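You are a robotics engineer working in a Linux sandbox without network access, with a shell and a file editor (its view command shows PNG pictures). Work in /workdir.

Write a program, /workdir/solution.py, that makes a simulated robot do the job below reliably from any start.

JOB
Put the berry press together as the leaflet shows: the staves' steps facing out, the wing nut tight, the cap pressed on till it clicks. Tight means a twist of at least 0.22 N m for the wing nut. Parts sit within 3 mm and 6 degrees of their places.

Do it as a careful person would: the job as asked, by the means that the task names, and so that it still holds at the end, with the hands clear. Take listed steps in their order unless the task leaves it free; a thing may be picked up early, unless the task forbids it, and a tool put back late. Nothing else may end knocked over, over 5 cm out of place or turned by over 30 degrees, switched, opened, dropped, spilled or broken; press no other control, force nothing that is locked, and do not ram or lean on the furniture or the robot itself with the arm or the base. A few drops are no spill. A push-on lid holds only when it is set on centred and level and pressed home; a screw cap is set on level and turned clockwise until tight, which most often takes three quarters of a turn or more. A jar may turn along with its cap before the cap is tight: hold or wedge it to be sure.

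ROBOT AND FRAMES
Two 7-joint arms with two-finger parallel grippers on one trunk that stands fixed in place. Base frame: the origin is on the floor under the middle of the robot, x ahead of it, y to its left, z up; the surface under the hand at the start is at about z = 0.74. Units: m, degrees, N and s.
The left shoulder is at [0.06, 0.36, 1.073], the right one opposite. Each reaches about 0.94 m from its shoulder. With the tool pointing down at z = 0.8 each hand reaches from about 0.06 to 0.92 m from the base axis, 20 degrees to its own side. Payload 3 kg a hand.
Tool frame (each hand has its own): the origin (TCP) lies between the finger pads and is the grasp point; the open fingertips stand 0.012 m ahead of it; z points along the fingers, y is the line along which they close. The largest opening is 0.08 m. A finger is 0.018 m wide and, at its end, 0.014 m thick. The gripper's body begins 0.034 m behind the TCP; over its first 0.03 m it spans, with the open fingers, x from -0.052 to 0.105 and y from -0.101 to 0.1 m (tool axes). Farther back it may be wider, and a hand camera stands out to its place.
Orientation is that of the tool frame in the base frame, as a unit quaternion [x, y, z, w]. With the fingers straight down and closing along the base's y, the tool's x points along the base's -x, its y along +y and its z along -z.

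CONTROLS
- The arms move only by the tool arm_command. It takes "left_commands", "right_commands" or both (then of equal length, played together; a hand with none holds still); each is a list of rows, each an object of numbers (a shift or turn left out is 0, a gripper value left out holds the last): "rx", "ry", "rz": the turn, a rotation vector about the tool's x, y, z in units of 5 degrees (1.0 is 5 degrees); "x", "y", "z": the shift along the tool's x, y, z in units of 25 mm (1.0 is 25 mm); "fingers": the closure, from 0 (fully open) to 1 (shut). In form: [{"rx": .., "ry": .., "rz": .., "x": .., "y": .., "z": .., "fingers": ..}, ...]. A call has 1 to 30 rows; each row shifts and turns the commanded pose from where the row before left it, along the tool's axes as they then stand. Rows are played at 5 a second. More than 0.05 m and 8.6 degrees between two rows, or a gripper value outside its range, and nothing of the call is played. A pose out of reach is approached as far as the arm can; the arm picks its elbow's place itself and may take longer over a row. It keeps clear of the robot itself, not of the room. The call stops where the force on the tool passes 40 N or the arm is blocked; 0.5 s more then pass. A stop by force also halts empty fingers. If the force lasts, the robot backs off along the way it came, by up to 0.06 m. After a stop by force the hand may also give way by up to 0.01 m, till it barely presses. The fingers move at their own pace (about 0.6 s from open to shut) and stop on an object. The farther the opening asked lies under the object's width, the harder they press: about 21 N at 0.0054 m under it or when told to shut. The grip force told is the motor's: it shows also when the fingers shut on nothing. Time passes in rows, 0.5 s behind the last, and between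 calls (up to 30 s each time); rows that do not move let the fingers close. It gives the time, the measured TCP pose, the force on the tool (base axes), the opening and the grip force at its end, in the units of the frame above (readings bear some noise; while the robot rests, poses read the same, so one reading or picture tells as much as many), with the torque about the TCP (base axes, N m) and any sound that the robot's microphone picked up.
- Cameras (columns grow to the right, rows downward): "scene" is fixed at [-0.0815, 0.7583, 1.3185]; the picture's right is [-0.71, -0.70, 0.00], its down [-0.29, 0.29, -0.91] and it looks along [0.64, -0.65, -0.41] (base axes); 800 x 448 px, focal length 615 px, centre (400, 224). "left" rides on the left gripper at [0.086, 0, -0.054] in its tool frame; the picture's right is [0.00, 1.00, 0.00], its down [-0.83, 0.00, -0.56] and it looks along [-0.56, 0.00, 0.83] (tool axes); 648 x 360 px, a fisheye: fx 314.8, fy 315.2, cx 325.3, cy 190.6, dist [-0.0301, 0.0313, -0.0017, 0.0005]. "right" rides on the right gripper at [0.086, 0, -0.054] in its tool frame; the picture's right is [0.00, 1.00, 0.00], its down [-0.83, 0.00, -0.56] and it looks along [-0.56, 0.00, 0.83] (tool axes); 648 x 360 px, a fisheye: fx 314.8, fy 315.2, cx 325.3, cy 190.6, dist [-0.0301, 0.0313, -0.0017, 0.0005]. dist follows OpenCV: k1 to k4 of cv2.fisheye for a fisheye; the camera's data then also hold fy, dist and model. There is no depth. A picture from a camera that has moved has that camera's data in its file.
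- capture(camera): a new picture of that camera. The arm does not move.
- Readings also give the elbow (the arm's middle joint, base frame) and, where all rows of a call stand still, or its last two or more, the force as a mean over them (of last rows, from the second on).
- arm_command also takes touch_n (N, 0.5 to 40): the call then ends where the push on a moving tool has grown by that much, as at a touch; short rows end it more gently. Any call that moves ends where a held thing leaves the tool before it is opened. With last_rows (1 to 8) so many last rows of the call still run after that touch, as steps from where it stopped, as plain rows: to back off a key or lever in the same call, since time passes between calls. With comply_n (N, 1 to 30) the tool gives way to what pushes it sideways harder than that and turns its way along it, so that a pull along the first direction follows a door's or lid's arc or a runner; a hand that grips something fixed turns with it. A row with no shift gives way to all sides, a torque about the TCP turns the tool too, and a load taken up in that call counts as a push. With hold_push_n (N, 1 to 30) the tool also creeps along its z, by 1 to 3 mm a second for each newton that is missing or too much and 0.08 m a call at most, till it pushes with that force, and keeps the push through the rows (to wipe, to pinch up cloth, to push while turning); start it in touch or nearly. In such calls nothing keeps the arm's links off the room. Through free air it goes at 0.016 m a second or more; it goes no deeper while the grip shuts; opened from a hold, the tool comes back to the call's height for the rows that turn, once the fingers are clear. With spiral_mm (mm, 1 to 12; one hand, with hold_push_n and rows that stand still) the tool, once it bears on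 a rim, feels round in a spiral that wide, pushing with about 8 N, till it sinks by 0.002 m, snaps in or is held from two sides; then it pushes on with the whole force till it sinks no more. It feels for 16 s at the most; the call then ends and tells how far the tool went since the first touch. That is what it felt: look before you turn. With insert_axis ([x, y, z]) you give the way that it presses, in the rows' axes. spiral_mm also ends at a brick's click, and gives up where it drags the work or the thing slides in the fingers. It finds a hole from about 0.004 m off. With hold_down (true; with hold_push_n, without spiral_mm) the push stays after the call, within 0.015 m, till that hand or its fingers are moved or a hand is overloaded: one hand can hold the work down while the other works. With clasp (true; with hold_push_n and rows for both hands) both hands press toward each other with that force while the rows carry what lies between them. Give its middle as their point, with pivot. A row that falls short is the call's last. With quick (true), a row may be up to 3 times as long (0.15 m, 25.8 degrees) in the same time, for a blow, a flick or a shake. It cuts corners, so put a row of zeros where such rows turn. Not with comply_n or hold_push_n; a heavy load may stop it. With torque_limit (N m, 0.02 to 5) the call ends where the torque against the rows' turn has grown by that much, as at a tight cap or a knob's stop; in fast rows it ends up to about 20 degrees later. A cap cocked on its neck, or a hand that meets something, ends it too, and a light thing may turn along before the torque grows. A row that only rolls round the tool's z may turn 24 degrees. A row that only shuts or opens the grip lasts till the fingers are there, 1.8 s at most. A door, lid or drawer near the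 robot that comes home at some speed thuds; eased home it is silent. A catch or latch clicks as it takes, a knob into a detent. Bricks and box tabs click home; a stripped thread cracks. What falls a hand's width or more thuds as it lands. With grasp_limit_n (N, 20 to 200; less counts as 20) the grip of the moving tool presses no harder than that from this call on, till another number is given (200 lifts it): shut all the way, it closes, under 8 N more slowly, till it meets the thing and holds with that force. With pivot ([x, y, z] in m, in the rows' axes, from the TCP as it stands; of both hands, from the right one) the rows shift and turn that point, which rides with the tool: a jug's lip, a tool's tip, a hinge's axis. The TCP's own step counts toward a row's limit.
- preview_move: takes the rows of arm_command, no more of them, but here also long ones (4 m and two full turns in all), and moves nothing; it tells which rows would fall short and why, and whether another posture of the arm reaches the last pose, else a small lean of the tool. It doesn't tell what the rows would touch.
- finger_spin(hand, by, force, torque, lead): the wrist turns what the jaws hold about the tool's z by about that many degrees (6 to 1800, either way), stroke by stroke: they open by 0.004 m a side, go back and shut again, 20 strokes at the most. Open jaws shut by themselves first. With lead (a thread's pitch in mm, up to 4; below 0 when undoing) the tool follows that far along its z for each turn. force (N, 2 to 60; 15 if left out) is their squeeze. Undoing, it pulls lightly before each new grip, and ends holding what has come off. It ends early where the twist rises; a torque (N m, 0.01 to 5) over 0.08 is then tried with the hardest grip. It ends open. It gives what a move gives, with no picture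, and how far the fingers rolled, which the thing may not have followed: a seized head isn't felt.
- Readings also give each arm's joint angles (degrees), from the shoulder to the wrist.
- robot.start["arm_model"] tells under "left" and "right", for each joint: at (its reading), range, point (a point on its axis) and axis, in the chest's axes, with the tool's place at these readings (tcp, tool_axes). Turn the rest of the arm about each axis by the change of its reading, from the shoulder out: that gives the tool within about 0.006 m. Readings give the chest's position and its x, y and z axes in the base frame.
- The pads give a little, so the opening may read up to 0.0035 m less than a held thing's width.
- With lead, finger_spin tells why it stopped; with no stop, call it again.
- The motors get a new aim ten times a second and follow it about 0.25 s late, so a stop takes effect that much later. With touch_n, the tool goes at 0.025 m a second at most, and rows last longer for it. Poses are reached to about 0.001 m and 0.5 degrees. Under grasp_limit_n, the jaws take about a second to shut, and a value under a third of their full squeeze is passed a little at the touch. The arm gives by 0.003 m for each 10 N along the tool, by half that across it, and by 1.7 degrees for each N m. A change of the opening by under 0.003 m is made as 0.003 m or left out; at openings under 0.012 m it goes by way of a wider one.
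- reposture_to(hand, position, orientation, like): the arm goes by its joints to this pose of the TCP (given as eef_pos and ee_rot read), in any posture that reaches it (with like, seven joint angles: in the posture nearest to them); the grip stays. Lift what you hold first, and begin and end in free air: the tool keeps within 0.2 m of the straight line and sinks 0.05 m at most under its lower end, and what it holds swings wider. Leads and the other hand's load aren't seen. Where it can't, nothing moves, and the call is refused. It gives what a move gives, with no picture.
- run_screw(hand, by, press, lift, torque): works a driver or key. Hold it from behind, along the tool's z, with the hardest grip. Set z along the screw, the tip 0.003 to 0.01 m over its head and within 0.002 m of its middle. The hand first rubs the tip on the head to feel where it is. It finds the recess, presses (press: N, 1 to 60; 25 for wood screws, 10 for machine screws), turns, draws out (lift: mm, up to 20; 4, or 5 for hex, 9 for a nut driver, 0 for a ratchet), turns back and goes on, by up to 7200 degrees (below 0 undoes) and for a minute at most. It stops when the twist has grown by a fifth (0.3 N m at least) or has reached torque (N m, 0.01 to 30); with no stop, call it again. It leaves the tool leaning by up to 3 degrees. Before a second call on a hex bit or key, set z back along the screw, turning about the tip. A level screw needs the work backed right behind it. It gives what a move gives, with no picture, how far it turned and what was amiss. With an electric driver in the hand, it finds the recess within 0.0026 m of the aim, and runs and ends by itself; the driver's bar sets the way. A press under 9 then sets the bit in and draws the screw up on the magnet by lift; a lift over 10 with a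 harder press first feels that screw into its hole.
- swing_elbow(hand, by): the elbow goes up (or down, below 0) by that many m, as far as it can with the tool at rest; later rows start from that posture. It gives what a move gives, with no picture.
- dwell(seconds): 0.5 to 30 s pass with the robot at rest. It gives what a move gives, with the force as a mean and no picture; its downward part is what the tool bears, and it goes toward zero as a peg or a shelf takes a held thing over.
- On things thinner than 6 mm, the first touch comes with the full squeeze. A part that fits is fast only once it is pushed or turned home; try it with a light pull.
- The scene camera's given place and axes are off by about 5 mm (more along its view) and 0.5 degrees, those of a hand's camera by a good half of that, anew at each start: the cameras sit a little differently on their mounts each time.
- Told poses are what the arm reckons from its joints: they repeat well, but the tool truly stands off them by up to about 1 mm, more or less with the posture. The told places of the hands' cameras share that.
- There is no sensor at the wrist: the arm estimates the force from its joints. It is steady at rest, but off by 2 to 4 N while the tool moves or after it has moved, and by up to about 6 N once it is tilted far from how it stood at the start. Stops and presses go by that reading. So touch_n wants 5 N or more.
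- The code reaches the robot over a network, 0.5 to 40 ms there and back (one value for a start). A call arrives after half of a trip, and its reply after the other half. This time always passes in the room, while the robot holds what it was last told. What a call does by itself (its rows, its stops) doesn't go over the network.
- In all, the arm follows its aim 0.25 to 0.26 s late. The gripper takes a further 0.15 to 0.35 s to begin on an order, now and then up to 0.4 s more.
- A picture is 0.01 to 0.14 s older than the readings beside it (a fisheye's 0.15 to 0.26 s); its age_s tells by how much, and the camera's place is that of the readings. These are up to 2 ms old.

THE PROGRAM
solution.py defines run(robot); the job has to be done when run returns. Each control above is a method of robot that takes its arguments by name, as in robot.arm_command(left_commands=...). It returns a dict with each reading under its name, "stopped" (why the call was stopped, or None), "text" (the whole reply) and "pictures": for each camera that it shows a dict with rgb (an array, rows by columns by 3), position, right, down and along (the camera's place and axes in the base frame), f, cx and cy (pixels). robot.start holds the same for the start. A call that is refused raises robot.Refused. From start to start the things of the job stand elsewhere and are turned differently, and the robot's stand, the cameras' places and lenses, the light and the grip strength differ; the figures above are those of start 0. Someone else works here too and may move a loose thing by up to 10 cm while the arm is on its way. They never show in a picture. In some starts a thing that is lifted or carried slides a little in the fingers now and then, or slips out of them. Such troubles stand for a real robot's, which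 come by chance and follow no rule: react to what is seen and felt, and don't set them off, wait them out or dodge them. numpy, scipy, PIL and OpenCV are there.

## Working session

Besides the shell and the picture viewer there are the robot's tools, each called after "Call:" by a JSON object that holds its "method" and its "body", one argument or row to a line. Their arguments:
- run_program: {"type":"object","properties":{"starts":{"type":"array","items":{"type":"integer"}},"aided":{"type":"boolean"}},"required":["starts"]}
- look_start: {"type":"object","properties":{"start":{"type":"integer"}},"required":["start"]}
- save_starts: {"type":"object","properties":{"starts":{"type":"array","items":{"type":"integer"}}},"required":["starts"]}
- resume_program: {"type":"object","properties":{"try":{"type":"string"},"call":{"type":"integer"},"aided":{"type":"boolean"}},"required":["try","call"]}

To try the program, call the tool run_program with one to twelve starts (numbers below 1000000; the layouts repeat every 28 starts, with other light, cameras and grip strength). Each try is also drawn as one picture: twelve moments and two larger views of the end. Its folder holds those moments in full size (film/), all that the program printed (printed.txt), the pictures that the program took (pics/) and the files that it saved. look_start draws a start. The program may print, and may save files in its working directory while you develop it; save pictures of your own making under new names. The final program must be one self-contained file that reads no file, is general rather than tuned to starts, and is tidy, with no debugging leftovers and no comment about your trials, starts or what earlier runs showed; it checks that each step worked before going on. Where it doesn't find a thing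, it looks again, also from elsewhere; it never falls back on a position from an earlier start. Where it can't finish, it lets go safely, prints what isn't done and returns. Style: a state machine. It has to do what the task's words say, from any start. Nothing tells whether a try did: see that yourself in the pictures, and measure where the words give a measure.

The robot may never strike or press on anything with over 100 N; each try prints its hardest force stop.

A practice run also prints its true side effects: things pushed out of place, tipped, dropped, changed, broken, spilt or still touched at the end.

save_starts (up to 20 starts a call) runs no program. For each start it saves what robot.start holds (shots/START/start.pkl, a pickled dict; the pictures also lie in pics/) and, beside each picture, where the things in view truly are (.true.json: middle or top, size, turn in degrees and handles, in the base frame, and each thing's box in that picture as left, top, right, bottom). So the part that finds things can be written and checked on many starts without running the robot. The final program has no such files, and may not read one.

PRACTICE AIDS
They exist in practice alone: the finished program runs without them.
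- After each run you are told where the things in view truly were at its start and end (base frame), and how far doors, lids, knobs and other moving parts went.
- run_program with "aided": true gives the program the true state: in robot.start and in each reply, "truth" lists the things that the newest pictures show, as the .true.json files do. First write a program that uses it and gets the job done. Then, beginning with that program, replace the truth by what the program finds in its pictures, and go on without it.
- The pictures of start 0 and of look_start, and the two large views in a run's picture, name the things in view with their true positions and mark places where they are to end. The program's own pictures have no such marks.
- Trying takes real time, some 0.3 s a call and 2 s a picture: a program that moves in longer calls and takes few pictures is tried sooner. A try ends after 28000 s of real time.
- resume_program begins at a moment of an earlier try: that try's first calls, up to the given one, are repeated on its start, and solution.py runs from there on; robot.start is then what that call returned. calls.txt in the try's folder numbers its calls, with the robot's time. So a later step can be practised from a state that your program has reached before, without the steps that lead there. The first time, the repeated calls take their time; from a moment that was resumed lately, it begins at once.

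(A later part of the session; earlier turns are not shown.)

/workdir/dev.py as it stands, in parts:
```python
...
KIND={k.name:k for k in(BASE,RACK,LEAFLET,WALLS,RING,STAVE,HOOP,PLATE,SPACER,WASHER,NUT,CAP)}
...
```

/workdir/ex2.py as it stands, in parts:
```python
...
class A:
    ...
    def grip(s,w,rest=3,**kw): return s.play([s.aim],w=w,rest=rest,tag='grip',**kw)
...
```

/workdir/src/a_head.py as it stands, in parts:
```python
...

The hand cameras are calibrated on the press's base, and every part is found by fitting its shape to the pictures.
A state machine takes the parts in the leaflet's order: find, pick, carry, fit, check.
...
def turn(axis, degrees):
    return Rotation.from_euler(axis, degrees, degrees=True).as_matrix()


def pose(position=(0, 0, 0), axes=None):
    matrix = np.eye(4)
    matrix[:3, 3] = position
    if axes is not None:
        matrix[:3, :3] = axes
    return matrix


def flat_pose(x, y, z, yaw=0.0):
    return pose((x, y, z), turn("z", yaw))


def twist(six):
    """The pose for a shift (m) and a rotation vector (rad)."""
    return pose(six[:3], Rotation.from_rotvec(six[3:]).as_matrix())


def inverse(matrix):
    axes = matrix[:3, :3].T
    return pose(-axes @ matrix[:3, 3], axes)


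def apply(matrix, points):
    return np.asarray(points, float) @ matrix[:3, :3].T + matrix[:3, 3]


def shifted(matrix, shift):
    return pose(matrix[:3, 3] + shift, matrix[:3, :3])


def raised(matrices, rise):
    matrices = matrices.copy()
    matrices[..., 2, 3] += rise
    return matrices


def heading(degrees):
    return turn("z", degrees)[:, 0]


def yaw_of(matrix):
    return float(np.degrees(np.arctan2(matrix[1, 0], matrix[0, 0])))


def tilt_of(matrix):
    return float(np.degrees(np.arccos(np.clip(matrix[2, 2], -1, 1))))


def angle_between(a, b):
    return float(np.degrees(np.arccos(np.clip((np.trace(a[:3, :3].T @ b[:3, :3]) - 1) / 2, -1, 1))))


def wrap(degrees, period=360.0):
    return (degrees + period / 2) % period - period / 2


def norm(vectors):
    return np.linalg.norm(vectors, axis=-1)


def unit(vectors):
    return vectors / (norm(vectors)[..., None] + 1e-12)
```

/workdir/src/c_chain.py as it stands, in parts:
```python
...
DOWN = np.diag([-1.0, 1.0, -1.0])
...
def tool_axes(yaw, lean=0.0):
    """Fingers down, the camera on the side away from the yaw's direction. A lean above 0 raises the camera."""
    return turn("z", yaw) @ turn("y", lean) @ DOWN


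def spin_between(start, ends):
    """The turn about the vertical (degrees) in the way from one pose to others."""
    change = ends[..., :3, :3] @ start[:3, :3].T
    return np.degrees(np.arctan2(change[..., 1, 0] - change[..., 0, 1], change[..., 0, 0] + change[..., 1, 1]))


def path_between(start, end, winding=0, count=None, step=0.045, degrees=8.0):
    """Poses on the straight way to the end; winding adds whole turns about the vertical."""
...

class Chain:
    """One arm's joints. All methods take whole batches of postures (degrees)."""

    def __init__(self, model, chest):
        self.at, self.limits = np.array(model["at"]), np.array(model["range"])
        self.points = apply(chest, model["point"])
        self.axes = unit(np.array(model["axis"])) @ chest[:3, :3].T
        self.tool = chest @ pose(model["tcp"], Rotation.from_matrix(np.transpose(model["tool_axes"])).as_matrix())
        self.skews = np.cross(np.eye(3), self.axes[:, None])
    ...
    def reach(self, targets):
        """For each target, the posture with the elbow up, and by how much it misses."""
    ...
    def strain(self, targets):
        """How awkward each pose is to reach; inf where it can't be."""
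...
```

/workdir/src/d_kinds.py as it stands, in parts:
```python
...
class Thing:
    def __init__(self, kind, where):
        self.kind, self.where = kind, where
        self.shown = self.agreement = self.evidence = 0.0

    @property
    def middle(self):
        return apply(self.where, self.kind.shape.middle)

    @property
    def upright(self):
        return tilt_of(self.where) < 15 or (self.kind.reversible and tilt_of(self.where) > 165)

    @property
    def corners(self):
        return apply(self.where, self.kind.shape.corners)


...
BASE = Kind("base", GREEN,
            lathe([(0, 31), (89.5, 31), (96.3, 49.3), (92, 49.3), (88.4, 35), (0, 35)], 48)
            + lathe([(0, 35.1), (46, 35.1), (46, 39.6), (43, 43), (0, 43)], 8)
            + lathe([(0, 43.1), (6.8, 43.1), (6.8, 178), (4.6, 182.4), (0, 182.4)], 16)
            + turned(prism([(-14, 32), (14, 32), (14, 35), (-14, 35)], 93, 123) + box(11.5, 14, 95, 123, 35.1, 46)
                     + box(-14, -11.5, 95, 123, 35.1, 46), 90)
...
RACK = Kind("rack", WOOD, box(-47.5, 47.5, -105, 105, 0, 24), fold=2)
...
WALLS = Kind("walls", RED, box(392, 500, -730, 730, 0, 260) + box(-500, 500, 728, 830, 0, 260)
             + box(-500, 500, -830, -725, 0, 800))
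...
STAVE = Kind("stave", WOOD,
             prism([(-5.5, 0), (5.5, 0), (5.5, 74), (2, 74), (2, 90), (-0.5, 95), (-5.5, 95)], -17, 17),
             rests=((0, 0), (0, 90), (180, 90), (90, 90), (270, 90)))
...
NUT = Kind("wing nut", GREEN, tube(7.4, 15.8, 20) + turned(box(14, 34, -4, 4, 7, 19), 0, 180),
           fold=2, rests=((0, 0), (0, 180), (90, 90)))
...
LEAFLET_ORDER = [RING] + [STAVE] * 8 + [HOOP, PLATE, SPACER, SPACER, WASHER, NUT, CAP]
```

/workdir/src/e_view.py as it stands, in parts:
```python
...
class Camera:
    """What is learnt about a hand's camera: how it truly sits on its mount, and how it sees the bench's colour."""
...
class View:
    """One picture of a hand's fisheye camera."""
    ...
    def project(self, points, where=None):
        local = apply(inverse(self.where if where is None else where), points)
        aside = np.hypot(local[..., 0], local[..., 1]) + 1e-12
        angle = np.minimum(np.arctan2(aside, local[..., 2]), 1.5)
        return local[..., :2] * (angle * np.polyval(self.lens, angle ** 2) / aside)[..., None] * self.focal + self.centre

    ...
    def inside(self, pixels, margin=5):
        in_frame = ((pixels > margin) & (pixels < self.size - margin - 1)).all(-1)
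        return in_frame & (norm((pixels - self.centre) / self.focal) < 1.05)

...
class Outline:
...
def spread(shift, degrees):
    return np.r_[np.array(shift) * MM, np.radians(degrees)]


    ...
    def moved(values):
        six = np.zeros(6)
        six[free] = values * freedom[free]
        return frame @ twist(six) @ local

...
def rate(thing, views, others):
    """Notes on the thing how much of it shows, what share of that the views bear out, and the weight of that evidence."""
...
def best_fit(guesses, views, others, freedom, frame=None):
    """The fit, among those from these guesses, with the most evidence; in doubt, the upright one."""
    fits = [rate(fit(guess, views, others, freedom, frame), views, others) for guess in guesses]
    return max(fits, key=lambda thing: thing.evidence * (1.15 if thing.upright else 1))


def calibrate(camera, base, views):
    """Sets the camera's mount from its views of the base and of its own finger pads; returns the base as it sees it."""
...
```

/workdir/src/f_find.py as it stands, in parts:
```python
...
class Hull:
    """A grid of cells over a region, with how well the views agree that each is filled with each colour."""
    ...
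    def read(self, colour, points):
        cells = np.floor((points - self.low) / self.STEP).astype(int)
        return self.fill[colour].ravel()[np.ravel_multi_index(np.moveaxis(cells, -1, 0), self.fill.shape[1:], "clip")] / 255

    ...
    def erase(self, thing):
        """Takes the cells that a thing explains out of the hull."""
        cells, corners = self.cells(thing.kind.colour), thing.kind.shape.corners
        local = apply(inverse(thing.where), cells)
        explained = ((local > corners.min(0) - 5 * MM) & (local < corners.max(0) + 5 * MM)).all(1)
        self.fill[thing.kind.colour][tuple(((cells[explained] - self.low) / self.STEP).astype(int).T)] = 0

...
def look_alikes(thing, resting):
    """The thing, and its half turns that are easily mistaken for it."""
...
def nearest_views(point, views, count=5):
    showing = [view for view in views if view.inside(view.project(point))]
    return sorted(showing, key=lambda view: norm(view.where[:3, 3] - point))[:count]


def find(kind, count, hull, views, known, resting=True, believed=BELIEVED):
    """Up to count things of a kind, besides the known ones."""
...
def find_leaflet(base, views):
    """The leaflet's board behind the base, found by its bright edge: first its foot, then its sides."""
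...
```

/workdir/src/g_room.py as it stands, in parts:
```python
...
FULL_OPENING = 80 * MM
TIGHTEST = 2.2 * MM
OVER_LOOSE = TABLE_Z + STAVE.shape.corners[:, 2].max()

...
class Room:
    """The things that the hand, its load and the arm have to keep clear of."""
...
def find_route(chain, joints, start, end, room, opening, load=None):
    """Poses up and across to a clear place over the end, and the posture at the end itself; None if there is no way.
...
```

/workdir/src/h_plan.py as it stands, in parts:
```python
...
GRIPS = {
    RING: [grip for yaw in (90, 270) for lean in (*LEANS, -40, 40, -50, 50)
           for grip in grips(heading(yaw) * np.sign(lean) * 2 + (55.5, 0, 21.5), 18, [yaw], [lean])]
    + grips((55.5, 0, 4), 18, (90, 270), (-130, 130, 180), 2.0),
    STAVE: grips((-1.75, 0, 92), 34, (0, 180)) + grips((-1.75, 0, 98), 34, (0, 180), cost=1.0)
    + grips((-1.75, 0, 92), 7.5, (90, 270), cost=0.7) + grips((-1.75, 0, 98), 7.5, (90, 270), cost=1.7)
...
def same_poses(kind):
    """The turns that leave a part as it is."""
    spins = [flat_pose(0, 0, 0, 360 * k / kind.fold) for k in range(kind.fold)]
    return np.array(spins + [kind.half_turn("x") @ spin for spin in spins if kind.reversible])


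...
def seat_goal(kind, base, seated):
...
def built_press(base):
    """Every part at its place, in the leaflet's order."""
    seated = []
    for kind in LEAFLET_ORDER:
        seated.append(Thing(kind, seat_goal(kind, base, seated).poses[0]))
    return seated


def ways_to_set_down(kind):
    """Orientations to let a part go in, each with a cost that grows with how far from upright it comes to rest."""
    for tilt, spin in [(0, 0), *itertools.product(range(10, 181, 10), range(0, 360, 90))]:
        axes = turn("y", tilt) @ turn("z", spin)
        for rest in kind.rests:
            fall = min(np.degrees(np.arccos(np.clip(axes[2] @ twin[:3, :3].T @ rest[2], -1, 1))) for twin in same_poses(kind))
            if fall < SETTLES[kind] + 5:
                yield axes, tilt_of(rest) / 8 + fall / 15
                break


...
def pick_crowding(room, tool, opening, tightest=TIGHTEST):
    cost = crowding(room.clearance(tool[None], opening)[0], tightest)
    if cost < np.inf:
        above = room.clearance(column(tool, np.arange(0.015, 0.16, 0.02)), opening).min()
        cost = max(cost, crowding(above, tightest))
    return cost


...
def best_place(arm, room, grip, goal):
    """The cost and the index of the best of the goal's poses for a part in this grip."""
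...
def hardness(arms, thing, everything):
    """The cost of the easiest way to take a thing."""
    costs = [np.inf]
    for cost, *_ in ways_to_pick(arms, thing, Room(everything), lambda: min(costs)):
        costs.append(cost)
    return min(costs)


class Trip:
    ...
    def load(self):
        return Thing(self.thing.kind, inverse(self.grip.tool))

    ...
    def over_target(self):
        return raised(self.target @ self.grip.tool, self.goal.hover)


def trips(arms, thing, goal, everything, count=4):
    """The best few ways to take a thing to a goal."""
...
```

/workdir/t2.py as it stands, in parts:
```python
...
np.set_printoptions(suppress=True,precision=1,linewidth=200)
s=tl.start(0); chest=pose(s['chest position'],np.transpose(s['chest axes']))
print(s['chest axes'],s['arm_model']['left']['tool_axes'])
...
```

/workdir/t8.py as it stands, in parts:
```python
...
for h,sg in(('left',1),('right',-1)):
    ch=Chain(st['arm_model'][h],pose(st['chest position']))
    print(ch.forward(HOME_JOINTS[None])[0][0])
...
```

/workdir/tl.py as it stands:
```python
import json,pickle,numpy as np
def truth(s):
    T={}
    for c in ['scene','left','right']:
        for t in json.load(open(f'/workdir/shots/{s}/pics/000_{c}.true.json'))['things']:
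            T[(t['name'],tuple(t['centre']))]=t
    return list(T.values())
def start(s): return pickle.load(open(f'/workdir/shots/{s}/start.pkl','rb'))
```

```bash
cd /workdir; grep -h -i -m3 "snap" runs/0*/printed.txt | cut -c1-330 | head -4; ls runs/022_start30 runs/022_start30/pics | head -40; head -5 runs/022_start30/calls.txt; df -h /workdir | tail -1
cat > src/i_arm.py <<'E'

# ---------------------------------------------------------------- moving an arm

ROW_KEYS = ("x", "y", "z", "rx", "ry", "rz")
MOST_ROWS = 30
TOUCH_N = 8


class Mishap(Exception):
    """A step didn't go as planned."""


class Arm:
    """One arm with its camera. Aim is the pose that it was last told to take."""

    def __init__(self, robot, side):
        self.robot, self.side, self.reading = robot, side, robot.start
        chest = pose(robot.start["chest position"], np.transpose(robot.start["chest axes"]))
        self.chain, self.camera = Chain(robot.start["arm_model"][side], chest), Camera()
        self.sign = np.sign(self.chain.shoulder[1])
        self.home = pose((0.36, 0.42 * self.sign, 1.12), DOWN)
        self.home_joints = self.chain.reach(self.home[None])[0][0]
        self.aim, self.holding = self.tool, False

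    @property
    def tool(self):
        axes = Rotation.from_quat(self.reading[f"{self.side}_ee_rot"]).as_matrix()
        return pose(self.reading[f"{self.side}_eef_pos"], axes)

    @property
    def joints(self):
        return np.array(self.reading[f"{self.side}_joint angles"])

    @property
    def opening(self):
        return self.reading[f"{self.side}_opening"]

    def look(self):
        self.aim = self.tool
        picture = self.robot.capture(camera=self.side)["pictures"][self.side]
        return View(picture, self.camera, self.tool, self.opening)

    def play(self, poses, opening=None, rest=0, **stop_at):
        """Takes the tool through the poses and rests some rows. Returns whether it was stopped as asked."""
        rows = []
        for where in poses:
            step = inverse(self.aim) @ where
            shift, spin = step[:3, 3].round(4), Rotation.from_matrix(step[:3, :3]).as_rotvec(degrees=True).round(2)
            self.aim = self.aim @ twist(np.r_[shift, np.radians(spin)])
            rows.append(dict(zip(ROW_KEYS, np.r_[shift / (25 * MM), spin / 5].tolist())))
        rows += [{"x": 0.0} for _ in range(rest)]
        if opening is not None:
            rows[0]["fingers"] = float(1 - opening / FULL_OPENING)
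        aim = self.aim
        for first in range(0, len(rows), MOST_ROWS):
            self.aim = self.tool
            self.reading = self.robot.arm_command(**{f"{self.side}_commands": rows[first:first + MOST_ROWS]}, **stop_at)
            self.aim, why = self.tool, self.reading["stopped"]
            if why and "left the tool" in why:
                self.holding = False
                raise Mishap("the part slipped out of the fingers")
            if why and not stop_at:
                raise Mishap(why)
            if why:
                return True
        if not stop_at and (norm(self.tool[:3, 3] - aim[:3, 3]) > 6 * MM or angle_between(self.tool, aim) > 4):
            raise Mishap("the arm fell short of its aim")
        self.aim = aim
        return False

    def set_fingers(self, opening):
        self.play([], opening, rest=1)
        self.holding = self.holding and opening == 0

    def travel(self, end, room, opening, load=None):
        """Goes by a clear way to a place over the end pose; empty fingers take the opening once they are lifted."""
        route = find_route(self.chain, self.joints, self.tool, end, room, max(opening, self.opening), load)
        if route is None:
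            raise Mishap("there is no clear way")
        self.aim = self.tool
        self.play(route[0], rest=2)
        if load is None and abs(self.opening - opening) > 3 * MM:
            self.set_fingers(opening)

    def rise(self, height):
        self.play(path_between(self.aim, raised(self.aim, height), step=0.02), rest=2)

    def feel_down(self, end, step=0.02):
        """Lines up over the end pose and goes down to it or to a touch. Returns by how much it stopped short."""
        over = raised(end, max(0.0, self.aim[2, 3] - end[2, 3]))
        poses = np.concatenate([path_between(self.aim, over, step=0.01, degrees=3), over[None],
                                path_between(over, end, step=step)])
        self.play(poses, rest=2, touch_n=TOUCH_N)
        return self.tool[2, 3] - end[2, 3]

    def park(self, room):
        """Goes home, clear of the bench, and brings the elbow back up."""
        if norm(self.tool[:3, 3] - self.home[:3, 3]) > 0.01:
            self.travel(self.home, room, FULL_OPENING)
        if abs(self.joints - self.home_joints).max() > 15:
            self.reading = self.robot.reposture_to(
                hand=self.side, position=self.home[:3, 3].tolist(),
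                orientation=Rotation.from_matrix(DOWN).as_quat().tolist(), like=self.home_joints.tolist())
            self.aim = self.tool

    def within_reach(self, where):
        """The pose, drawn toward the shoulder as far as it has to be."""
        toward = unit((self.chain.shoulder - where[:3, 3]) * (1, 1, 0))
        poses = np.array([shifted(where, toward * way) for way in np.arange(0, 0.3, 0.02)])
        return poses[np.argmax(self.chain.strain(poses) < 4)]

    def middle_yaw(self, point):
        """The yaw of the tool at a point that leaves the wrist free to roll either way."""
        yaws = np.arange(-180, 180, 5)
        joints = self.chain.reach(np.array([pose(point, tool_axes(yaw)) for yaw in yaws]))[0]
        return yaws[abs(joints[:, 6] - self.chain.limits[6].mean()).argmin()]
E
cat > src/j_job.py <<'E'

# ---------------------------------------------------------------- judging what a view shows

DOUBTED = 0.3
IN_HAND = spread((3, 0.7, 3), (1.5, 6, 1.5))
NEARLY_FIXED = spread((1.5, 1.5, 1), (0, 0, 1))
ON_SPINDLE = spread((1.5, 1.5, 3), (0, 0, 20))
IN_SEAT = spread((1.5, 1.5, 3), (2, 2, 3))


def without(things, thing):
    return [other for other in things if other is not thing]


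def in_hand(load, view, others):
    """The held part as the view shows it; it may have slid or swung between the pads."""
    def fitted(slides):
        guesses = [Thing(load.kind, view.tool @ pose((x * MM, 0, z * MM), turn("y", swing)) @ load.where)
                   for x, z, swing in slides]
        return best_fit(guesses, [view], others, IN_HAND, view.tool)

    held = fitted([(0, 0, 0), (0, 5, 0), (-4, 0, 0), (4, 0, 0), (0, 0, -6), (0, 0, 6)])
    if held.agreement < 0.55:
        wider = fitted(itertools.product((-7, 0, 7), (-7, 0, 7, 14), (-30, -15, 0, 15, 30)))
        held = wider if wider.evidence > 1.3 * held.evidence else held
    return held


def is_near(thing, where):
    """Whether a thing is at that pose, or at one that looks the same."""
    twins = where @ same_poses(thing.kind)
    return (norm(thing.middle - apply(where, thing.kind.shape.middle)) < 4 * MM
            and min(angle_between(thing.where, twin) for twin in twins) < (10 if thing.kind.fold > 8 else 6))


def as_seated(thing, views, others):
    """The part as the views show it, if it sits where it is thought to; else None."""
    guesses = [Thing(thing.kind, raised(thing.where, rise * MM)) for rise in (0, 5, 11, 18)]
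    seen = best_fit(guesses, views, others, IN_SEAT)
    return seen if seen.agreement > DOUBTED and is_near(seen, thing.where) else None


def bench_views(arm, turns):
    """Poses from which to see the arm's half of the bench; each further turn looks from elsewhere."""
    spots = ((0.50, 0.44, 10), (0.72, 0.48, 0), (0.82, 0.32, -10), (0.68, 0.18, 0), (0.50, 0.16, 10))
    yaw, back = ((0, 0), (-80, 0.06), (-160, 0.12))[turns % 3]
    return [pose((x - back, arm.sign * y, 1.04), tool_axes(arm.sign * yaw, 0 if yaw else lean)) for x, y, lean in spots]


def press_views(arm, base, turns):
    """Poses from which to see the press from all sides."""
    sides = ((40, 0, 0.05, 0.99), (-30, -15, 0.12, 1.0), (-100, 0, 0.05, 1.02), (-170, 0, 0.05, 0.99))
    yaws = [arm.sign * (yaw + 25 * (turns % 3)) for yaw, *_ in sides]
    return [pose(base.where[:3, 3] * (1, 1, 0) - heading(yaw) * back + height * UP, tool_axes(yaw, lean))
            for yaw, (_, lean, back, height) in zip(yaws, sides)]


# ---------------------------------------------------------------- the job

MOST_MISHAPS = 25
MOST_TRIPS = 45
MOST_STROKES = 30
HARD = 7.0
PITCH = 2 * MM
NUT_TIGHT_Z = TABLE_Z + 151 * MM
TWIST_NM = 0.45


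class Job:
    """The state machine. Each state is a method that returns the next one; a mishap leads to recover."""

    def __init__(self, robot):
        self.robot = robot
        self.arms = [Arm(robot, "left"), Arm(robot, "right")]
        self.arm, self.base, self.trip = self.arms[0], None, None
        self.fixed, self.seated, self.loose = [], [], []
        self.views, self.doubts, self.hardness = [], [], {}
        self.mishaps = self.trips = self.searches = self.misses = self.strokes = self.stalls = 0
        self.tight = self.clicked = False

    def run(self):
        state = self.locate
        while state:
            try:
                state = state()
            except (Mishap, self.robot.Refused) as mishap:
                print(f"{state.__name__}: {mishap}")
                self.mishaps += 1
                if self.mishaps < MOST_MISHAPS:
                    state = self.recover
                else:
                    state = self.finish if self.mishaps < MOST_MISHAPS + 2 else None
        undone = [f"{kind.name} not on" for kind in self.wanting]
        undone += ["wing nut not tight"] * (not self.tight) + ["cap not clicked home"] * (not self.clicked)
        print("NOT DONE: " + ", ".join(undone) if undone else "The press is together.")

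    # ------------------------------------------------------------ what is known

    @property
    def things(self):
        return [*self.fixed, *self.seated, *self.loose]

    @property
    def room(self):
        return Room(self.things)

    @property
    def wanting(self):
        """The parts still to go on, in the leaflet's order."""
        kinds = list(LEAFLET_ORDER)
        for thing in self.seated:
            kinds.remove(thing.kind)
        return kinds

    def engage(self, arm):
        """Makes an arm the one at work, with the other out of its way."""
        for other in without(self.arms, arm):
            self.arm = other
            other.park(self.room)
        self.arm = arm
        if abs(arm.joints[2]) > 35:
            arm.park(self.room)

    def look_from(self, arm, poses):
        self.engage(arm)
        views, room = [], self.room
        for where in map(arm.within_reach, poses):
            if find_route(arm.chain, arm.joints, arm.tool, where, room, FULL_OPENING):
                arm.travel(where, room, FULL_OPENING)
                views.append(arm.look())
        if not views:
            raise Mishap("there is no place to look from")
        return views

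    def doubt(self, thing):
        """Calls for a new survey, unless one has found the thing at this place after the same doubt."""
        if all(norm(thing.middle - place) > 8 * MM for place in self.doubts):
            self.doubts.append(thing.middle)
            raise Mishap(f"the {thing.kind.name} isn't seen where it was")

    # ------------------------------------------------------------ states: finding things

    def locate(self):
        """Finds the press's base and the leaflet, and calibrates both cameras on the base."""
        wide = [self.look_from(arm, bench_views(arm, self.mishaps)) for arm in self.arms]
        middle = [views[-1] for views in wide]
        hull = Hull(middle, [], (0.45, -0.35, TABLE_Z), (0.95, 0.35, TABLE_Z + 0.06))
        found = find(BASE, 1, hull, middle, [], believed=0.25)
        if not found:
            raise Mishap("the base isn't seen")
        base, close = found[0], {}
        for arm, views in zip(self.arms[::-1], wide[::-1]):
            close[arm] = self.look_from(arm, press_views(arm, found[0], self.mishaps))[::-1] + views[-2:]
            base = calibrate(arm.camera, base, close[arm])
        views = [view for views in close.values() for view in views]
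        base = max((rate(fit(twin, views[:4], [], ON_BENCH), views, []) for twin in look_alikes(base, True)),
                   key=lambda twin: twin.evidence)
        bases = [calibrate(arm.camera, base, close[arm]) for arm in self.arms]
        base = rate(fit(Thing(BASE, raised(bases[0].where, TABLE_Z - bases[0].where[2, 3])), views, [], ON_BENCH), views, [])
        if base.agreement < DOUBTED:
            raise Mishap("the base isn't seen clearly")
        self.views = views + [view for views in wide for view in views[:-2]]
        leaflet = find_leaflet(base, nearest_views(apply(base.where, (0.2, 0.03, 0.03)), self.views, 8))
        self.base, self.fixed = base, [base, leaflet, Thing(WALLS, base.where)]
        return self.take_stock

    def survey(self):
        """Looks at the whole bench anew."""
        self.views = []
        for arm in (self.arm, *without(self.arms, self.arm)):
            poses = press_views(arm, self.base, self.searches)[::-1] + bench_views(arm, self.searches)[::-1]
            self.views += self.look_from(arm, poses)
        return self.take_stock

    def take_stock(self):
        """Checks the parts that went on last, and finds all loose things in the views."""
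        self.loose = []
        for thing in [thing for thing in self.seated if thing.kind is self.seated[-1].kind]:
            if not as_seated(thing, nearest_views(thing.middle, self.views), without(self.things, thing)):
                self.seated.remove(thing)
        sought = sorted([RACK, *self.wanting], key=lambda kind: -kind.shape.area)
        for resting, height in ((True, 0.1), (False, 0.21)):
            if sought:
                corners = self.base.where[:3, 3] + ((-0.47, -0.72, 0), (0.39, 0.72, height))
                hull = Hull(self.views, self.fixed + self.seated, *corners)
                for thing in self.loose:
                    hull.erase(thing)
                for kind in dict.fromkeys(sought):
                    for thing in find(kind, sought.count(kind), hull, self.views, self.things, resting):
                        sought.remove(kind)
                        self.enter(thing)
        built = built_press(self.base)
        self.hardness = {thing: hardness(self.arms, thing, [thing, *self.fixed, *built[:last_step(thing.kind)]])
                         for thing in self.loose if thing.kind in GRIPS}
        self.searches = self.searches + 1 if sought else 0
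        if self.searches % 3:
            raise Mishap("not seen: " + ", ".join(kind.name for kind in sought))
        return self.choose

    def enter(self, thing):
        """Notes a thing that was found: as seated if it is the next part and at a seat, else as loose."""
        if thing.kind in self.wanting[:1]:
            for seat in seat_goal(thing.kind, self.base, self.seated).poses:
                if is_near(thing, seat):
                    return self.seated.append(Thing(thing.kind, seat))
        self.loose.append(thing)

    # ------------------------------------------------------------ states: one part's trip

    def errands(self, kind):
        """Pairs of a thing and whether it is to go on the press, the most pressing first.

        A thing that the growing press would shut in goes first; one that can't go straight on is set down for a better
        grip; and what stands in the way is moved.
        """
        movable = sorted(self.hardness.keys() & set(self.loose), key=lambda thing: -self.hardness[thing])
        due = [thing for thing in movable if thing.kind is kind]
        for thing in movable:
            if self.hardness[thing] > HARD or (thing in due and not thing.upright):
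                yield from [(thing, True)] * (thing in due) + [(thing, False)]
        yield from ((thing, on_press) for on_press in (True, False) for thing in due)
        gaps = {thing: min((norm(thing.middle - other.middle) for other in due), default=1) for thing in movable}
        yield from ((thing, False) for thing in sorted(gaps, key=gaps.get) if 0 < gaps[thing] < 0.2)

    def bench_goal(self, thing):
        return bench_goal(thing.kind, thing.middle, self.base, Room(without(self.things, thing)))

    def is_passable(self, trip):
        """Whether the arm has a way from its home to the part, and on to the goal."""
        arm, others = trip.arm, Room(without(self.things, trip.thing))
        there = find_route(arm.chain, arm.home_joints, arm.home, trip.pick, self.room, trip.grip.opening)
        return there and find_route(arm.chain, there[1], trip.pick, trip.over_target, others, trip.grip.width, trip.load)

    def choose(self):
        """Decides on the next step."""
        if self.seated and self.seated[-1].kind is NUT and not self.tight:
            return self.straddle_nut
        if not self.wanting:
            return self.finish if self.clicked else self.press_cap
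        self.trips += 1
        if self.trips > MOST_TRIPS:
            return self.finish
        kind = self.wanting[0]
        for thing, on_press in self.errands(kind):
            goal = seat_goal(kind, self.base, self.seated) if on_press else self.bench_goal(thing)
            self.trip = next(filter(self.is_passable, trips(self.arms, thing, goal, self.things)), None)
            if self.trip:
                return self.approach
        self.searches += 1
        self.mishaps += 3
        raise Mishap(f"no {kind.name} can be taken")

    def approach(self):
        """Brings the hand over the part, and checks that it and its neighbours are where they were."""
        trip, thing, arm = self.trip, self.trip.thing, self.trip.arm
        self.engage(arm)
        if not find_route(arm.chain, arm.joints, arm.tool, trip.pick, self.room, max(arm.opening, trip.grip.opening)):
            arm.park(self.room)
        arm.travel(trip.pick, self.room, trip.grip.opening)
        view = arm.look()
        for other in without(self.loose, thing):
            if norm((other.middle - thing.middle)[:2]) < 0.2 and view.inside(view.project(other.middle), 25):
                rest = without(self.things, other)
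                seen = rate(fit(other, [view], rest, ON_BENCH), [view], rest)
                if seen.shown > 0.6 and (seen.agreement < DOUBTED / 2 or norm(seen.middle - other.middle) > 10 * MM):
                    self.doubt(other)
        others = without(self.things, thing)
        if thing.on_bench:
            yaws = (0,) if thing.kind.fold > 8 and thing.upright else (0, -15, 15)
            turns = [pose(thing.middle, turn("z", yaw)) @ pose(-thing.middle) for yaw in yaws]
            seen = best_fit([Thing(thing.kind, spin @ thing.where) for spin in turns], [view], others, ON_BENCH)
        else:
            seen = rate(fit(thing, [view, *nearest_views(thing.middle, self.views, 3)], others, ANYHOW), [view], others)
        if seen.agreement < DOUBTED or norm(seen.middle - thing.middle) > 10 * MM:
            self.doubt(thing)
        else:
            trip.pick, thing.where = seen.where @ inverse(thing.where) @ trip.pick, seen.where
        if pick_crowding(self.room, trip.pick, trip.grip.opening, SCRAPING) == np.inf:
            return self.choose
        return self.pick

    def pick(self):
        trip, arm = self.trip, self.arm
        if arm.feel_down(trip.pick) > 3 * MM:
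            raise Mishap(f"the hand met something over the {trip.thing.kind.name}")
        arm.set_fingers(0)
        if abs(arm.opening - trip.grip.width) > 4.5 * MM:
            arm.set_fingers(trip.grip.opening)
            raise Mishap(f"the fingers didn't close on the {trip.thing.kind.name}")
        self.loose.remove(trip.thing)
        arm.holding, self.misses = True, 0
        return self.carry

    def carry(self):
        self.arm.travel(self.trip.over_target, self.room, self.trip.grip.width, self.trip.load)
        return self.line_up

    def take_aim(self):
        """Measures how the part is held and where its goal is. Returns the tool's pose with the part at the goal."""
        trip, view = self.trip, self.arm.look()
        held = in_hand(trip.load, view, self.things)
        if held.agreement < DOUBTED and trip.goal.on_press:
            raise Mishap(f"the {held.kind.name} isn't seen in the fingers")
        if held.agreement >= DOUBTED:
            trip.grip.tool = inverse(held.where) @ view.tool
        anchor = self.seated[0] if held.kind is STAVE and trip.goal.on_press else self.base
        if not trip.goal.on_press:
            return trip.target @ trip.grip.tool
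        seen = fit(anchor, [view], [held, *without(self.things, anchor)], NEARLY_FIXED, reaches=(4, 2.5, 1.5, 1.5))
        return seen.where @ inverse(anchor.where) @ trip.target @ trip.grip.tool

    def release_rise(self):
        trip = self.trip
        rise, cost = release_rise(self.room, trip.target @ trip.grip.tool, trip.grip.opening, trip.goal, SCRAPING)
        if cost == np.inf or self.arm.chain.strain(trip.over_target[None])[0] == np.inf:
            raise Mishap(f"the {trip.thing.kind.name} has slid too far in the fingers")
        return rise

    def line_up(self):
        """Brings the part from high up to just over its goal."""
        placed = self.take_aim()
        self.release_rise()
        if self.arm.feel_down(raised(placed, self.trip.goal.hover)) > 3 * MM:
            return self.try_again
        return self.insert

    def insert(self):
        """Lowers the part into its goal and lets it go."""
        trip, arm, placed = self.trip, self.arm, self.take_aim()
        aside = MM * heading(120 * self.misses) * (self.misses > 1)
        end = shifted(placed, aside + self.release_rise() * UP)
        if arm.feel_down(end, step=2.5 * MM) > 2.5 * MM and trip.goal.on_press:
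            return self.try_again
        arm.set_fingers(trip.grip.opening)
        arm.rise(45 * MM)
        return self.check if trip.goal.on_press else self.survey

    def try_again(self):
        """Lifts a part that met something on its way in."""
        self.misses += 1
        self.arm.rise(max(8 * MM, self.trip.over_target[2, 3] + 5 * MM - self.arm.tool[2, 3]))
        if self.misses > 4:
            raise Mishap(f"the {self.trip.thing.kind.name} won't go in")
        return self.line_up

    def check(self):
        """Sees that the part sits in its place."""
        placed = Thing(self.trip.thing.kind, self.trip.target)
        seen = as_seated(placed, [self.arm.look()], self.things)
        self.seated.append(placed)
        if not seen:
            raise Mishap(f"the {placed.kind.name} isn't seen in its place")
        return self.choose

    # ------------------------------------------------------------ states: the nut and the cap

    def reach_down_to(self, point, yaw=0.0):
        """Brings the better placed hand, open and upright, over a point on the spindle's axis; returns its pose there."""
        tools = {arm: pose(point, tool_axes(arm.middle_yaw(point) + yaw)) for arm in self.arms}
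        self.engage(min(self.arms, key=lambda arm: arm.chain.strain(tools[arm][None])[0] - 0.3 * (arm is self.arm)))
        self.arm.travel(tools[self.arm], self.room, FULL_OPENING)
        return tools[self.arm]

    def straddle_nut(self):
        """Sets the open fingers beside the nut's wing tips."""
        if self.arm_short_of(self.reach_down_to(apply(self.seated[-1].where, 13 * MM * UP), -90)):
            raise Mishap("the hand met something over the wing nut")
        self.stalls = 0
        return self.turn_nut

    def arm_short_of(self, tool):
        return self.arm.feel_down(tool) > 3 * MM

    def turn_nut(self):
        """One clockwise stroke of up to about half a turn. The nut is tight when it is down and stalls twice running."""
        arm, nut = self.arm, self.seated[-1]
        self.strokes += 1
        if self.strokes > MOST_STROKES:
            return self.finish
        guesses = [Thing(NUT, nut.where @ flat_pose(0, 0, 0, yaw)) for yaw in range(0, 180, 20)]
        seen = best_fit(guesses, [arm.look()], without(self.things, nut), ON_SPINDLE)
        if seen.agreement < DOUBTED:
            raise Mishap("the wing nut isn't seen on the spindle")
        gap, point = seen.where[2, 3] - NUT_TIGHT_Z, apply(seen.where, 13 * MM * UP)
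        last = arm.middle_yaw(point) - 90
        first = last + 20 + (yaw_of(seen.where) + 90 - last - 20) % 180
        now = last + wrap(spin_between(pose(axes=DOWN), arm.tool) - last)
        now += 360 * (now < last - 80)
        arm.play(rolling(arm.tool[:3, 3], point, now, first, 8), rest=1)
        arm.set_fingers(0)
        if arm.opening < 60 * MM:
            arm.set_fingers(FULL_OPENING)
            raise Mishap("the fingers didn't close on the wing tips")
        push = 2 * MM * UP * (gap > 9 * MM)  # so that the thread takes
        poses = rolling(point - push, point - push - PITCH * (first - last) / 360 * UP, first, last, 8 if gap > 3 * MM else 3.5)
        stalled = arm.play(poses, torque_limit=TWIST_NM)
        nut.where = pose(raised(seen.where, 0)[:3, 3] * UP + nut.where[:3, 3] * (1, 1, 0), seen.where[:3, :3])
        arm.set_fingers(FULL_OPENING)
        self.stalls = self.stalls + 1 if stalled and gap < 2.5 * MM else 0
        self.tight = self.stalls > 1
        if self.tight:
            arm.rise(45 * MM)
        return self.choose if self.tight else self.turn_nut

    def press_cap(self):
        """Presses the cap with the shut fingertips, harder each time, till it clicks."""
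        cap = self.seated[-1]
        touch = self.reach_down_to(apply(cap.where, 30 * MM * UP))
        arm = self.arm
        arm.set_fingers(0)
        for force in (22, 30, 36, 40):
            arm.feel_down(raised(touch, 4 * MM))
            arm.play(path_between(arm.aim, raised(touch, -40 * MM), step=2.5 * MM), touch_n=force)
            self.clicked = bool(re.search("snap|click", str(arm.reading.get("heard"))))
            arm.rise(touch[2, 3] + 15 * MM - arm.tool[2, 3])
            if self.clicked:
                return self.choose
        self.mishaps += 5
        raise Mishap("the cap didn't click")

    # ------------------------------------------------------------ states: setbacks and the end

    def recover(self):
        """Sets a held part down on the bench; with empty hands, looks at everything again."""
        arm, trip = self.arm, self.trip
        arm.holding = arm.holding and arm.opening > trip.grip.width - 5 * MM
        if not arm.holding:
            return self.survey if self.base else self.locate
        trip.goal, self.misses = self.bench_goal(trip.thing), 0
        target = best_place(arm, self.room, trip.grip, trip.goal)[1]
        if target is None:
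            return self.put_back
        trip.target = trip.goal.poses[target]
        return self.carry

    def put_back(self):
        """Lets the held part go where it was taken from."""
        arm, trip = self.arm, self.trip
        arm.travel(trip.pick, self.room, trip.grip.width, trip.load)
        arm.feel_down(raised(trip.pick, MM))
        arm.set_fingers(trip.grip.opening)
        return self.survey

    def finish(self):
        """Lets go and takes both hands clear."""
        if self.arm.holding:
            self.put_back()
        for arm in (self.arm, *without(self.arms, self.arm)):
            arm.park(self.room)


def run(robot):
    Job(robot).run()
E
python - <<'E'
p='/workdir/src/g_room.py'; s=open(p).read()
s=s.replace("TIGHTEST = 2.2 * MM\n","TIGHTEST = 2.2 * MM  # the least room that is planned for\nSCRAPING = 0.5 * MM  # the least room that is put up with\n")
open(p,'w').write(s)
p='/workdir/src/h_plan.py'; s=open(p).read()
s=s.replace('''def ways_to_set_down''','''def last_step(kind):
    return len(LEAFLET_ORDER) - LEAFLET_ORDER[::-1].index(kind)


def ways_to_set_down''')
open(p,'w').write(s)
p='/workdir/src/c_chain.py'; s=open(p).read()
s=s.replace('''class Chain:''','''def rolling(start, end, first_yaw, last_yaw, pace):
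    """Poses of the upright tool from one point and yaw to another, at so many degrees each."""
    count = int(abs(last_yaw - first_yaw) / pace) + 2
    return [pose(point, tool_axes(yaw)) for point, yaw in zip(np.linspace(start, end, count), np.linspace(first_yaw, last_yaw, count))]


class Chain:''')
open(p,'w').write(s)
p='/workdir/src/d_kinds.py'; s=open(p).read()
s=s.replace('''    @property
    def corners(self):''','''    @property
    def on_bench(self):
        """Whether it lies on the bench in one of its kind's ways."""
        return (abs(self.corners[:, 2].min() - TABLE_Z) < 0.1 * MM
                and any(norm(self.where[2, :3] - rest[2]) < 0.01 for rest in self.kind.rests))

    @property
    def corners(self):''')
open(p,'w').write(s)
E
cat > t9.py <<'E'
import os; os.environ['OPENBLAS_NUM_THREADS']='1'
exec(open('dev.py').read())
import tl,types
robot=types.SimpleNamespace(start=tl.start(0))
def dry(K,name):
    J=Job(robot); J.base=K[0]; J.fixed=K[:3]; J.loose=K[3:]; t0=time.time(); print(name,end=' ')
    def hard():
        built=built_press(J.base); J.hardness={t:hardness(J.arms,t,[t,*J.fixed,*built[:last_step(t.kind)]]) for t in J.loose if t.kind in GRIPS}
    hard(); print('hard',[(t.kind.name[:4],round(h,1)) for t,h in J.hardness.items() if h>2.5],round(time.time()-t0,1))
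    J.tight=True
    while J.wanting and J.trips<25:
        try: J.choose()
        except Mishap as m: print('STUCK',m); break
        p=J.trip; g=p.grip; t=p.thing; J.loose.remove(t); rise,_=release_rise(J.room,p.target@g.tool,g.opening,p.goal)
        print(f"{t.kind.name[:3]}{'' if p.goal.on_press else '-STAGE'}:{p.arm.side[0]} w{g.width*1000:.0f} l{180-tilt_of(g.tool):.0f} z{g.tool[2,3]*1000:.0f} d{rise*1000:.0f} c{p.cost:.1f}",end='|')
        t.where=p.target
        if p.goal.on_press: J.seated.append(t)
        else:
            J.loose.append(t)
            if not t.on_bench and tilt_of(t.where)<60: t.where=t.kind.resting(np.eye(3),*t.middle[:2])
            hard()
    print(round(time.time()-t0,1))
if __name__=='__main__':
  for s in sys.argv[1:]:
    m,W=pickle.load(open(f'/workdir/world{s}.pkl','rb')); dry([Thing(KIND[n],w) for n,w in W],s)
E
(python t9.py 30 32 34 36 38 40 > o1.txt 2>&1 &) ; python t9.py 42 44 49 50 52 55 > o2.txt 2>&1; sleep 15; cat o1.txt o2.txt
```

```text
press 502.1  [680.4  49.7 943.4] e [ 0.6 -0.2 16.5] [ 0.2 -0.3 -0. ] F [-5.5, -3.6, 26.9] T [-0.15, 0.43, 0.07] op 0.0 14.9 J [ 41  43 -11  74   8  63   0] snap
['clock: 502.1', 'heard: snap']
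runs/022_start30:
calls.txt
cap_000_survey.pkl
cap_001_survey.pkl
cap_002_survey.pkl
cap_003_survey.pkl
cap_004_survey.pkl
cap_005_base.pkl
cap_006_base.pkl
cap_007_base.pkl
cap_008_base.pkl
cap_009_survey.pkl
cap_010_survey.pkl
cap_011_survey.pkl
cap_012_survey.pkl
cap_013_survey.pkl
cap_014_base.pkl
cap_015_base.pkl
cap_016_base.pkl
cap_017_base.pkl
film
film.png
pics
printed.txt
solution.py

runs/022_start30/pics:
000_left.json
000_left.png
000_right.json
000_right.png
000_scene.json
000_scene.png
005_left.json
005_left.png
007_left.json
007_left.png
009_left.json
009_left.png
012_left.json
1 2.2 s arm_command
2 4.3 s arm_command
3 6.8 s arm_command
4 6.8 s capture
5 8.8 s arm_command
/dev/vda        252G  2.3G   79G   3% /
30 hard [('stav', np.float64(4.0))] 2.0
soc:r w18 l40 z21 d5 c8.1|sta:l w34 l12 z92 d2 c2.3|sta:l w34 l12 z92 d2 c1.6|sta:l w34 l0 z92 d2 c1.0|sta:l w34 l0 z98 d14 c3.4|sta:l w34 l0 z98 d14 c3.4|sta:l w34 l0 z98 d14 c3.5|sta:l w34 l0 z98 d14 c3.2|sta:l w34 l0 z98 d14 c3.5|top:r w14 l0 z14 d2 c1.6|pre:l w32 l0 z54 d57 c2.1|spa:l w48 l24 z25 d34 c4.3|spa:l w48 l0 z25 d14 c0.9|was:r w38 l12 z15 d4 c2.6|win:r w32 l12 z16 d2 c1.6|cap:r w22 l12 z15 d1 c3.0|36.6
32 hard [] 1.8
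soc:r w18 l40 z21 d5 c8.3|sta:l w34 l24 z92 d2 c3.1|sta:l w34 l24 z98 d12 c5.0|sta:l w8 l0 z98 d14 c4.8|sta:l w34 l0 z92 d2 c2.0|sta:l w34 l0 z98 d14 c3.7|sta:l w34 l0 z98 d14 c3.4|sta:l w34 l0 z98 d14 c3.6|sta:l w34 l0 z98 d14 c3.5|top:r w14 l0 z14 d2 c1.6|pre:l w32 l0 z54 d57 c2.1|spa:l w48 l0 z25 d34 c3.1|spa:l w48 l0 z25 d14 c0.9|was:r w38 l0 z14 d4 c1.2|win:r w32 l0 z16 d2 c1.2|cap:r w22 l0 z14 d1 c1.8|37.7
34 hard [('stav', inf), ('spac', np.float64(3.1))] 2.6
sta-STAGE:l w8 l12 z92 d1 c2.5|soc:r w18 l40 z21 d5 c8.4|sta:l w34 l0 z92 d2 c0.8|sta:l w34 l0 z92 d2 c0.9|sta:r w34 l0 z92 d2 c0.6|sta:l w34 l0 z92 d2 c2.4|sta:l w34 l0 z98 d14 c3.3|sta:l w34 l0 z98 d14 c3.4|sta:r w34 l0 z98 d14 c3.3|sta:l w34 l12 z98 d14 c5.5|top:r w14 l0 z14 d2 c2.0|pre:l w32 l0 z54 d57 c2.1|spa:l w48 l35 z25 d34 c6.7|spa:r w48 l0 z25 d14 c0.9|was:r w38 l0 z14 d4 c1.2|win:r w32 l0 z16 d2 c1.0|cap:r w22 l0 z14 d1 c1.8|40.7
36 hard [('stav', np.float64(3.3)), ('wash', inf)] 2.0
soc:r w18 l40 z21 d5 c8.3|sta:l w8 l24 z98 d14 c7.3|sta:l w34 l24 z92 d2 c2.9|sta:r w34 l0 z92 d2 c0.8|sta:r w34 l0 z92 d2 c1.3|sta:l w34 l0 z98 d14 c3.3|sta:r w34 l0 z98 d14 c3.4|sta:l w34 l0 z98 d14 c3.4|sta:l w8 l0 z98 d14 c5.2|top:r w14 l0 z14 d2 c1.6|pre:l w32 l0 z54 d57 c2.1|spa:l w48 l12 z25 d34 c3.2|spa:l w48 l0 z25 d14 c0.9|STUCK no washer can be taken
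40.7
38 hard [('stav', np.float64(3.9))] 1.6
soc:r w18 l40 z21 d5 c8.3|sta:r w34 l24 z92 d2 c3.9|sta:l w34 l0 z92 d2 c0.7|sta:l w34 l12 z92 d2 c1.9|sta:r w34 l0 z98 d14 c3.4|sta:l w34 l0 z98 d14 c3.3|sta:l w34 l0 z98 d14 c3.4|sta:l w34 l0 z98 d14 c3.5|sta:l w34 l0 z98 d14 c3.3|top:r w14 l0 z14 d2 c1.7|pre:l w32 l0 z54 d57 c2.1|spa:l w48 l12 z25 d34 c3.4|spa:l w48 l0 z25 d14 c0.9|was:r w38 l0 z14 d4 c1.2|win:r w32 l0 z16 d2 c0.9|cap:r w22 l12 z15 d1 c3.0|35.4
40 hard [('stav', inf)] 1.7
soc:r w18 l40 z21 d5 c8.2|sta:r w34 l0 z92 d2 c0.5|sta:l w34 l0 z92 d2 c1.7|sta:l w34 l0 z98 d2 c1.7|sta:l w34 l0 z92 d2 c1.0|sta:l w34 l0 z98 d14 c3.3|sta:r w34 l0 z98 d14 c3.3|sta:l w34 l0 z98 d14 c3.4|STUCK no stave can be taken
16.2
42 hard [('stav', inf), ('stav', np.float64(2.6)), ('stav', np.float64(3.0))] 1.7
sta-STAGE:r w8 l12 z92 d1 c3.6|soc:l w18 l40 z22 d5 c8.4|sta:l w34 l0 z92 d14 c3.4|sta:l w8 l24 z98 d14 c6.7|sta:l w34 l12 z92 d2 c2.9|sta:r w34 l0 z92 d2 c0.9|sta:l w34 l0 z98 d14 c3.4|sta:r w34 l0 z98 d14 c3.5|sta:r w34 l0 z98 d14 c3.4|sta:l w34 l24 z98 d14 c7.6|top:r w14 l0 z14 d2 c1.6|pre:l w32 l0 z54 d57 c3.1|spa:l w48 l0 z25 d34 c2.5|spa:l w48 l0 z25 d14 c1.9|was:r w38 l0 z14 d4 c1.2|win:r w32 l0 z16 d2 c0.3|cap:r w22 l0 z14 d1 c1.8|39.1
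44 hard [] 2.0
soc-STAGE:r w18 l0 z21 d1 c0.8|soc:r w18 l40 z21 d5 c8.3|sta:r w34 l0 z92 d2 c0.6|sta:l w8 l12 z98 d14 c6.0|sta:r w34 l12 z92 d8 c2.9|sta:l w34 l12 z98 d14 c4.3|sta:r w34 l0 z92 d14 c1.9|sta:l w34 l0 z98 d14 c3.4|sta:r w34 l0 z98 d14 c3.4|sta:l w34 l12 z98 d14 c5.3|top:r w14 l0 z14 d2 c1.7|pre:r w32 l0 z54 d57 c2.1|spa:r w48 l0 z25 d34 c2.1|spa:l w48 l0 z25 d14 c0.9|was:r w38 l0 z14 d4 c1.7|win:r w32 l0 z16 d2 c0.4|cap:r w22 l0 z14 d1 c1.8|69.3
49 hard [('stav', np.float64(3.3))] 2.0
soc:r w18 l40 z21 d5 c8.3|sta:l w34 l35 z92 d2 c5.3|sta:l w34 l12 z92 d8 c2.4|sta:l w34 l0 z92 d2 c1.0|sta:r w34 l0 z92 d2 c1.0|sta:l w34 l0 z98 d14 c3.4|sta:l w34 l0 z98 d14 c3.3|sta:l w34 l0 z98 d14 c3.3|sta:l w34 l0 z98 d14 c3.3|top:r w14 l0 z14 d2 c1.6|pre:l w32 l0 z54 d57 c2.1|spa:l w48 l0 z25 d34 c2.6|spa:l w48 l0 z25 d14 c0.9|was:r w38 l0 z14 d4 c1.2|win:r w32 l0 z16 d2 c0.8|cap:r w22 l0 z14 d1 c1.8|43.8
50 hard [] 1.5
soc:r w18 l40 z21 d5 c8.3|sta:l w34 l12 z92 d8 c2.0|sta:r w34 l12 z92 d2 c1.8|sta:l w34 l0 z92 d2 c1.5|sta:l w34 l0 z92 d2 c1.0|sta:l w34 l0 z98 d14 c3.4|sta:l w34 l0 z98 d14 c3.4|sta:l w34 l0 z98 d14 c3.3|sta:l w34 l0 z98 d14 c3.6|top:r w14 l0 z14 d2 c1.6|pre:l w32 l0 z54 d57 c2.1|spa:l w48 l12 z25 d34 c3.2|spa:l w48 l0 z25 d14 c0.9|was:r w38 l0 z14 d4 c1.7|win:r w32 l0 z16 d2 c0.4|cap:r w22 l0 z14 d1 c1.8|39.4
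52 hard [] 2.2
soc:r w18 l45 z21 d5 c9.7|sta:r w34 l0 z92 d2 c0.8|sta:l w34 l12 z92 d8 c2.3|sta:r w34 l12 z92 d2 c1.7|sta:r w34 l0 z92 d2 c1.0|sta:l w34 l0 z98 d14 c3.3|sta:r w34 l0 z98 d14 c3.3|sta:l w34 l0 z98 d14 c3.6|sta-STAGE:l w34 l0 z92 d1 c0.3|sta:l w8 l12 z98 d14 c7.1|top:r w14 l0 z14 d2 c1.6|pre:l w32 l0 z54 d57 c2.2|spa:l w48 l0 z25 d34 c2.1|spa:l w48 l0 z25 d14 c0.9|was:r w38 l0 z14 d4 c1.3|win:r w32 l0 z16 d2 c0.3|cap:r w22 l0 z14 d1 c1.8|52.4
55 hard [] 1.4
soc:l w18 l40 z21 d5 c8.4|sta:l w11 l60 z62 d14 c9.7|sta:l w34 l12 z92 d2 c1.6|sta:l w34 l0 z92 d2 c0.6|sta:l w34 l0 z92 d2 c2.0|sta:l w34 l0 z98 d14 c3.3|sta:r w34 l0 z98 d14 c3.2|sta:r w34 l0 z98 d14 c3.3|sta:r w34 l0 z98 d14 c3.5|top:r w14 l0 z14 d2 c1.6|pre:l w32 l0 z54 d57 c2.1|spa:l w48 l12 z25 d34 c3.2|spa:l w48 l0 z25 d14 c0.9|was:r w38 l0 z14 d4 c1.2|win:r w32 l0 z16 d2 c0.3|cap:r w22 l0 z14 d1 c1.8|47.8
```

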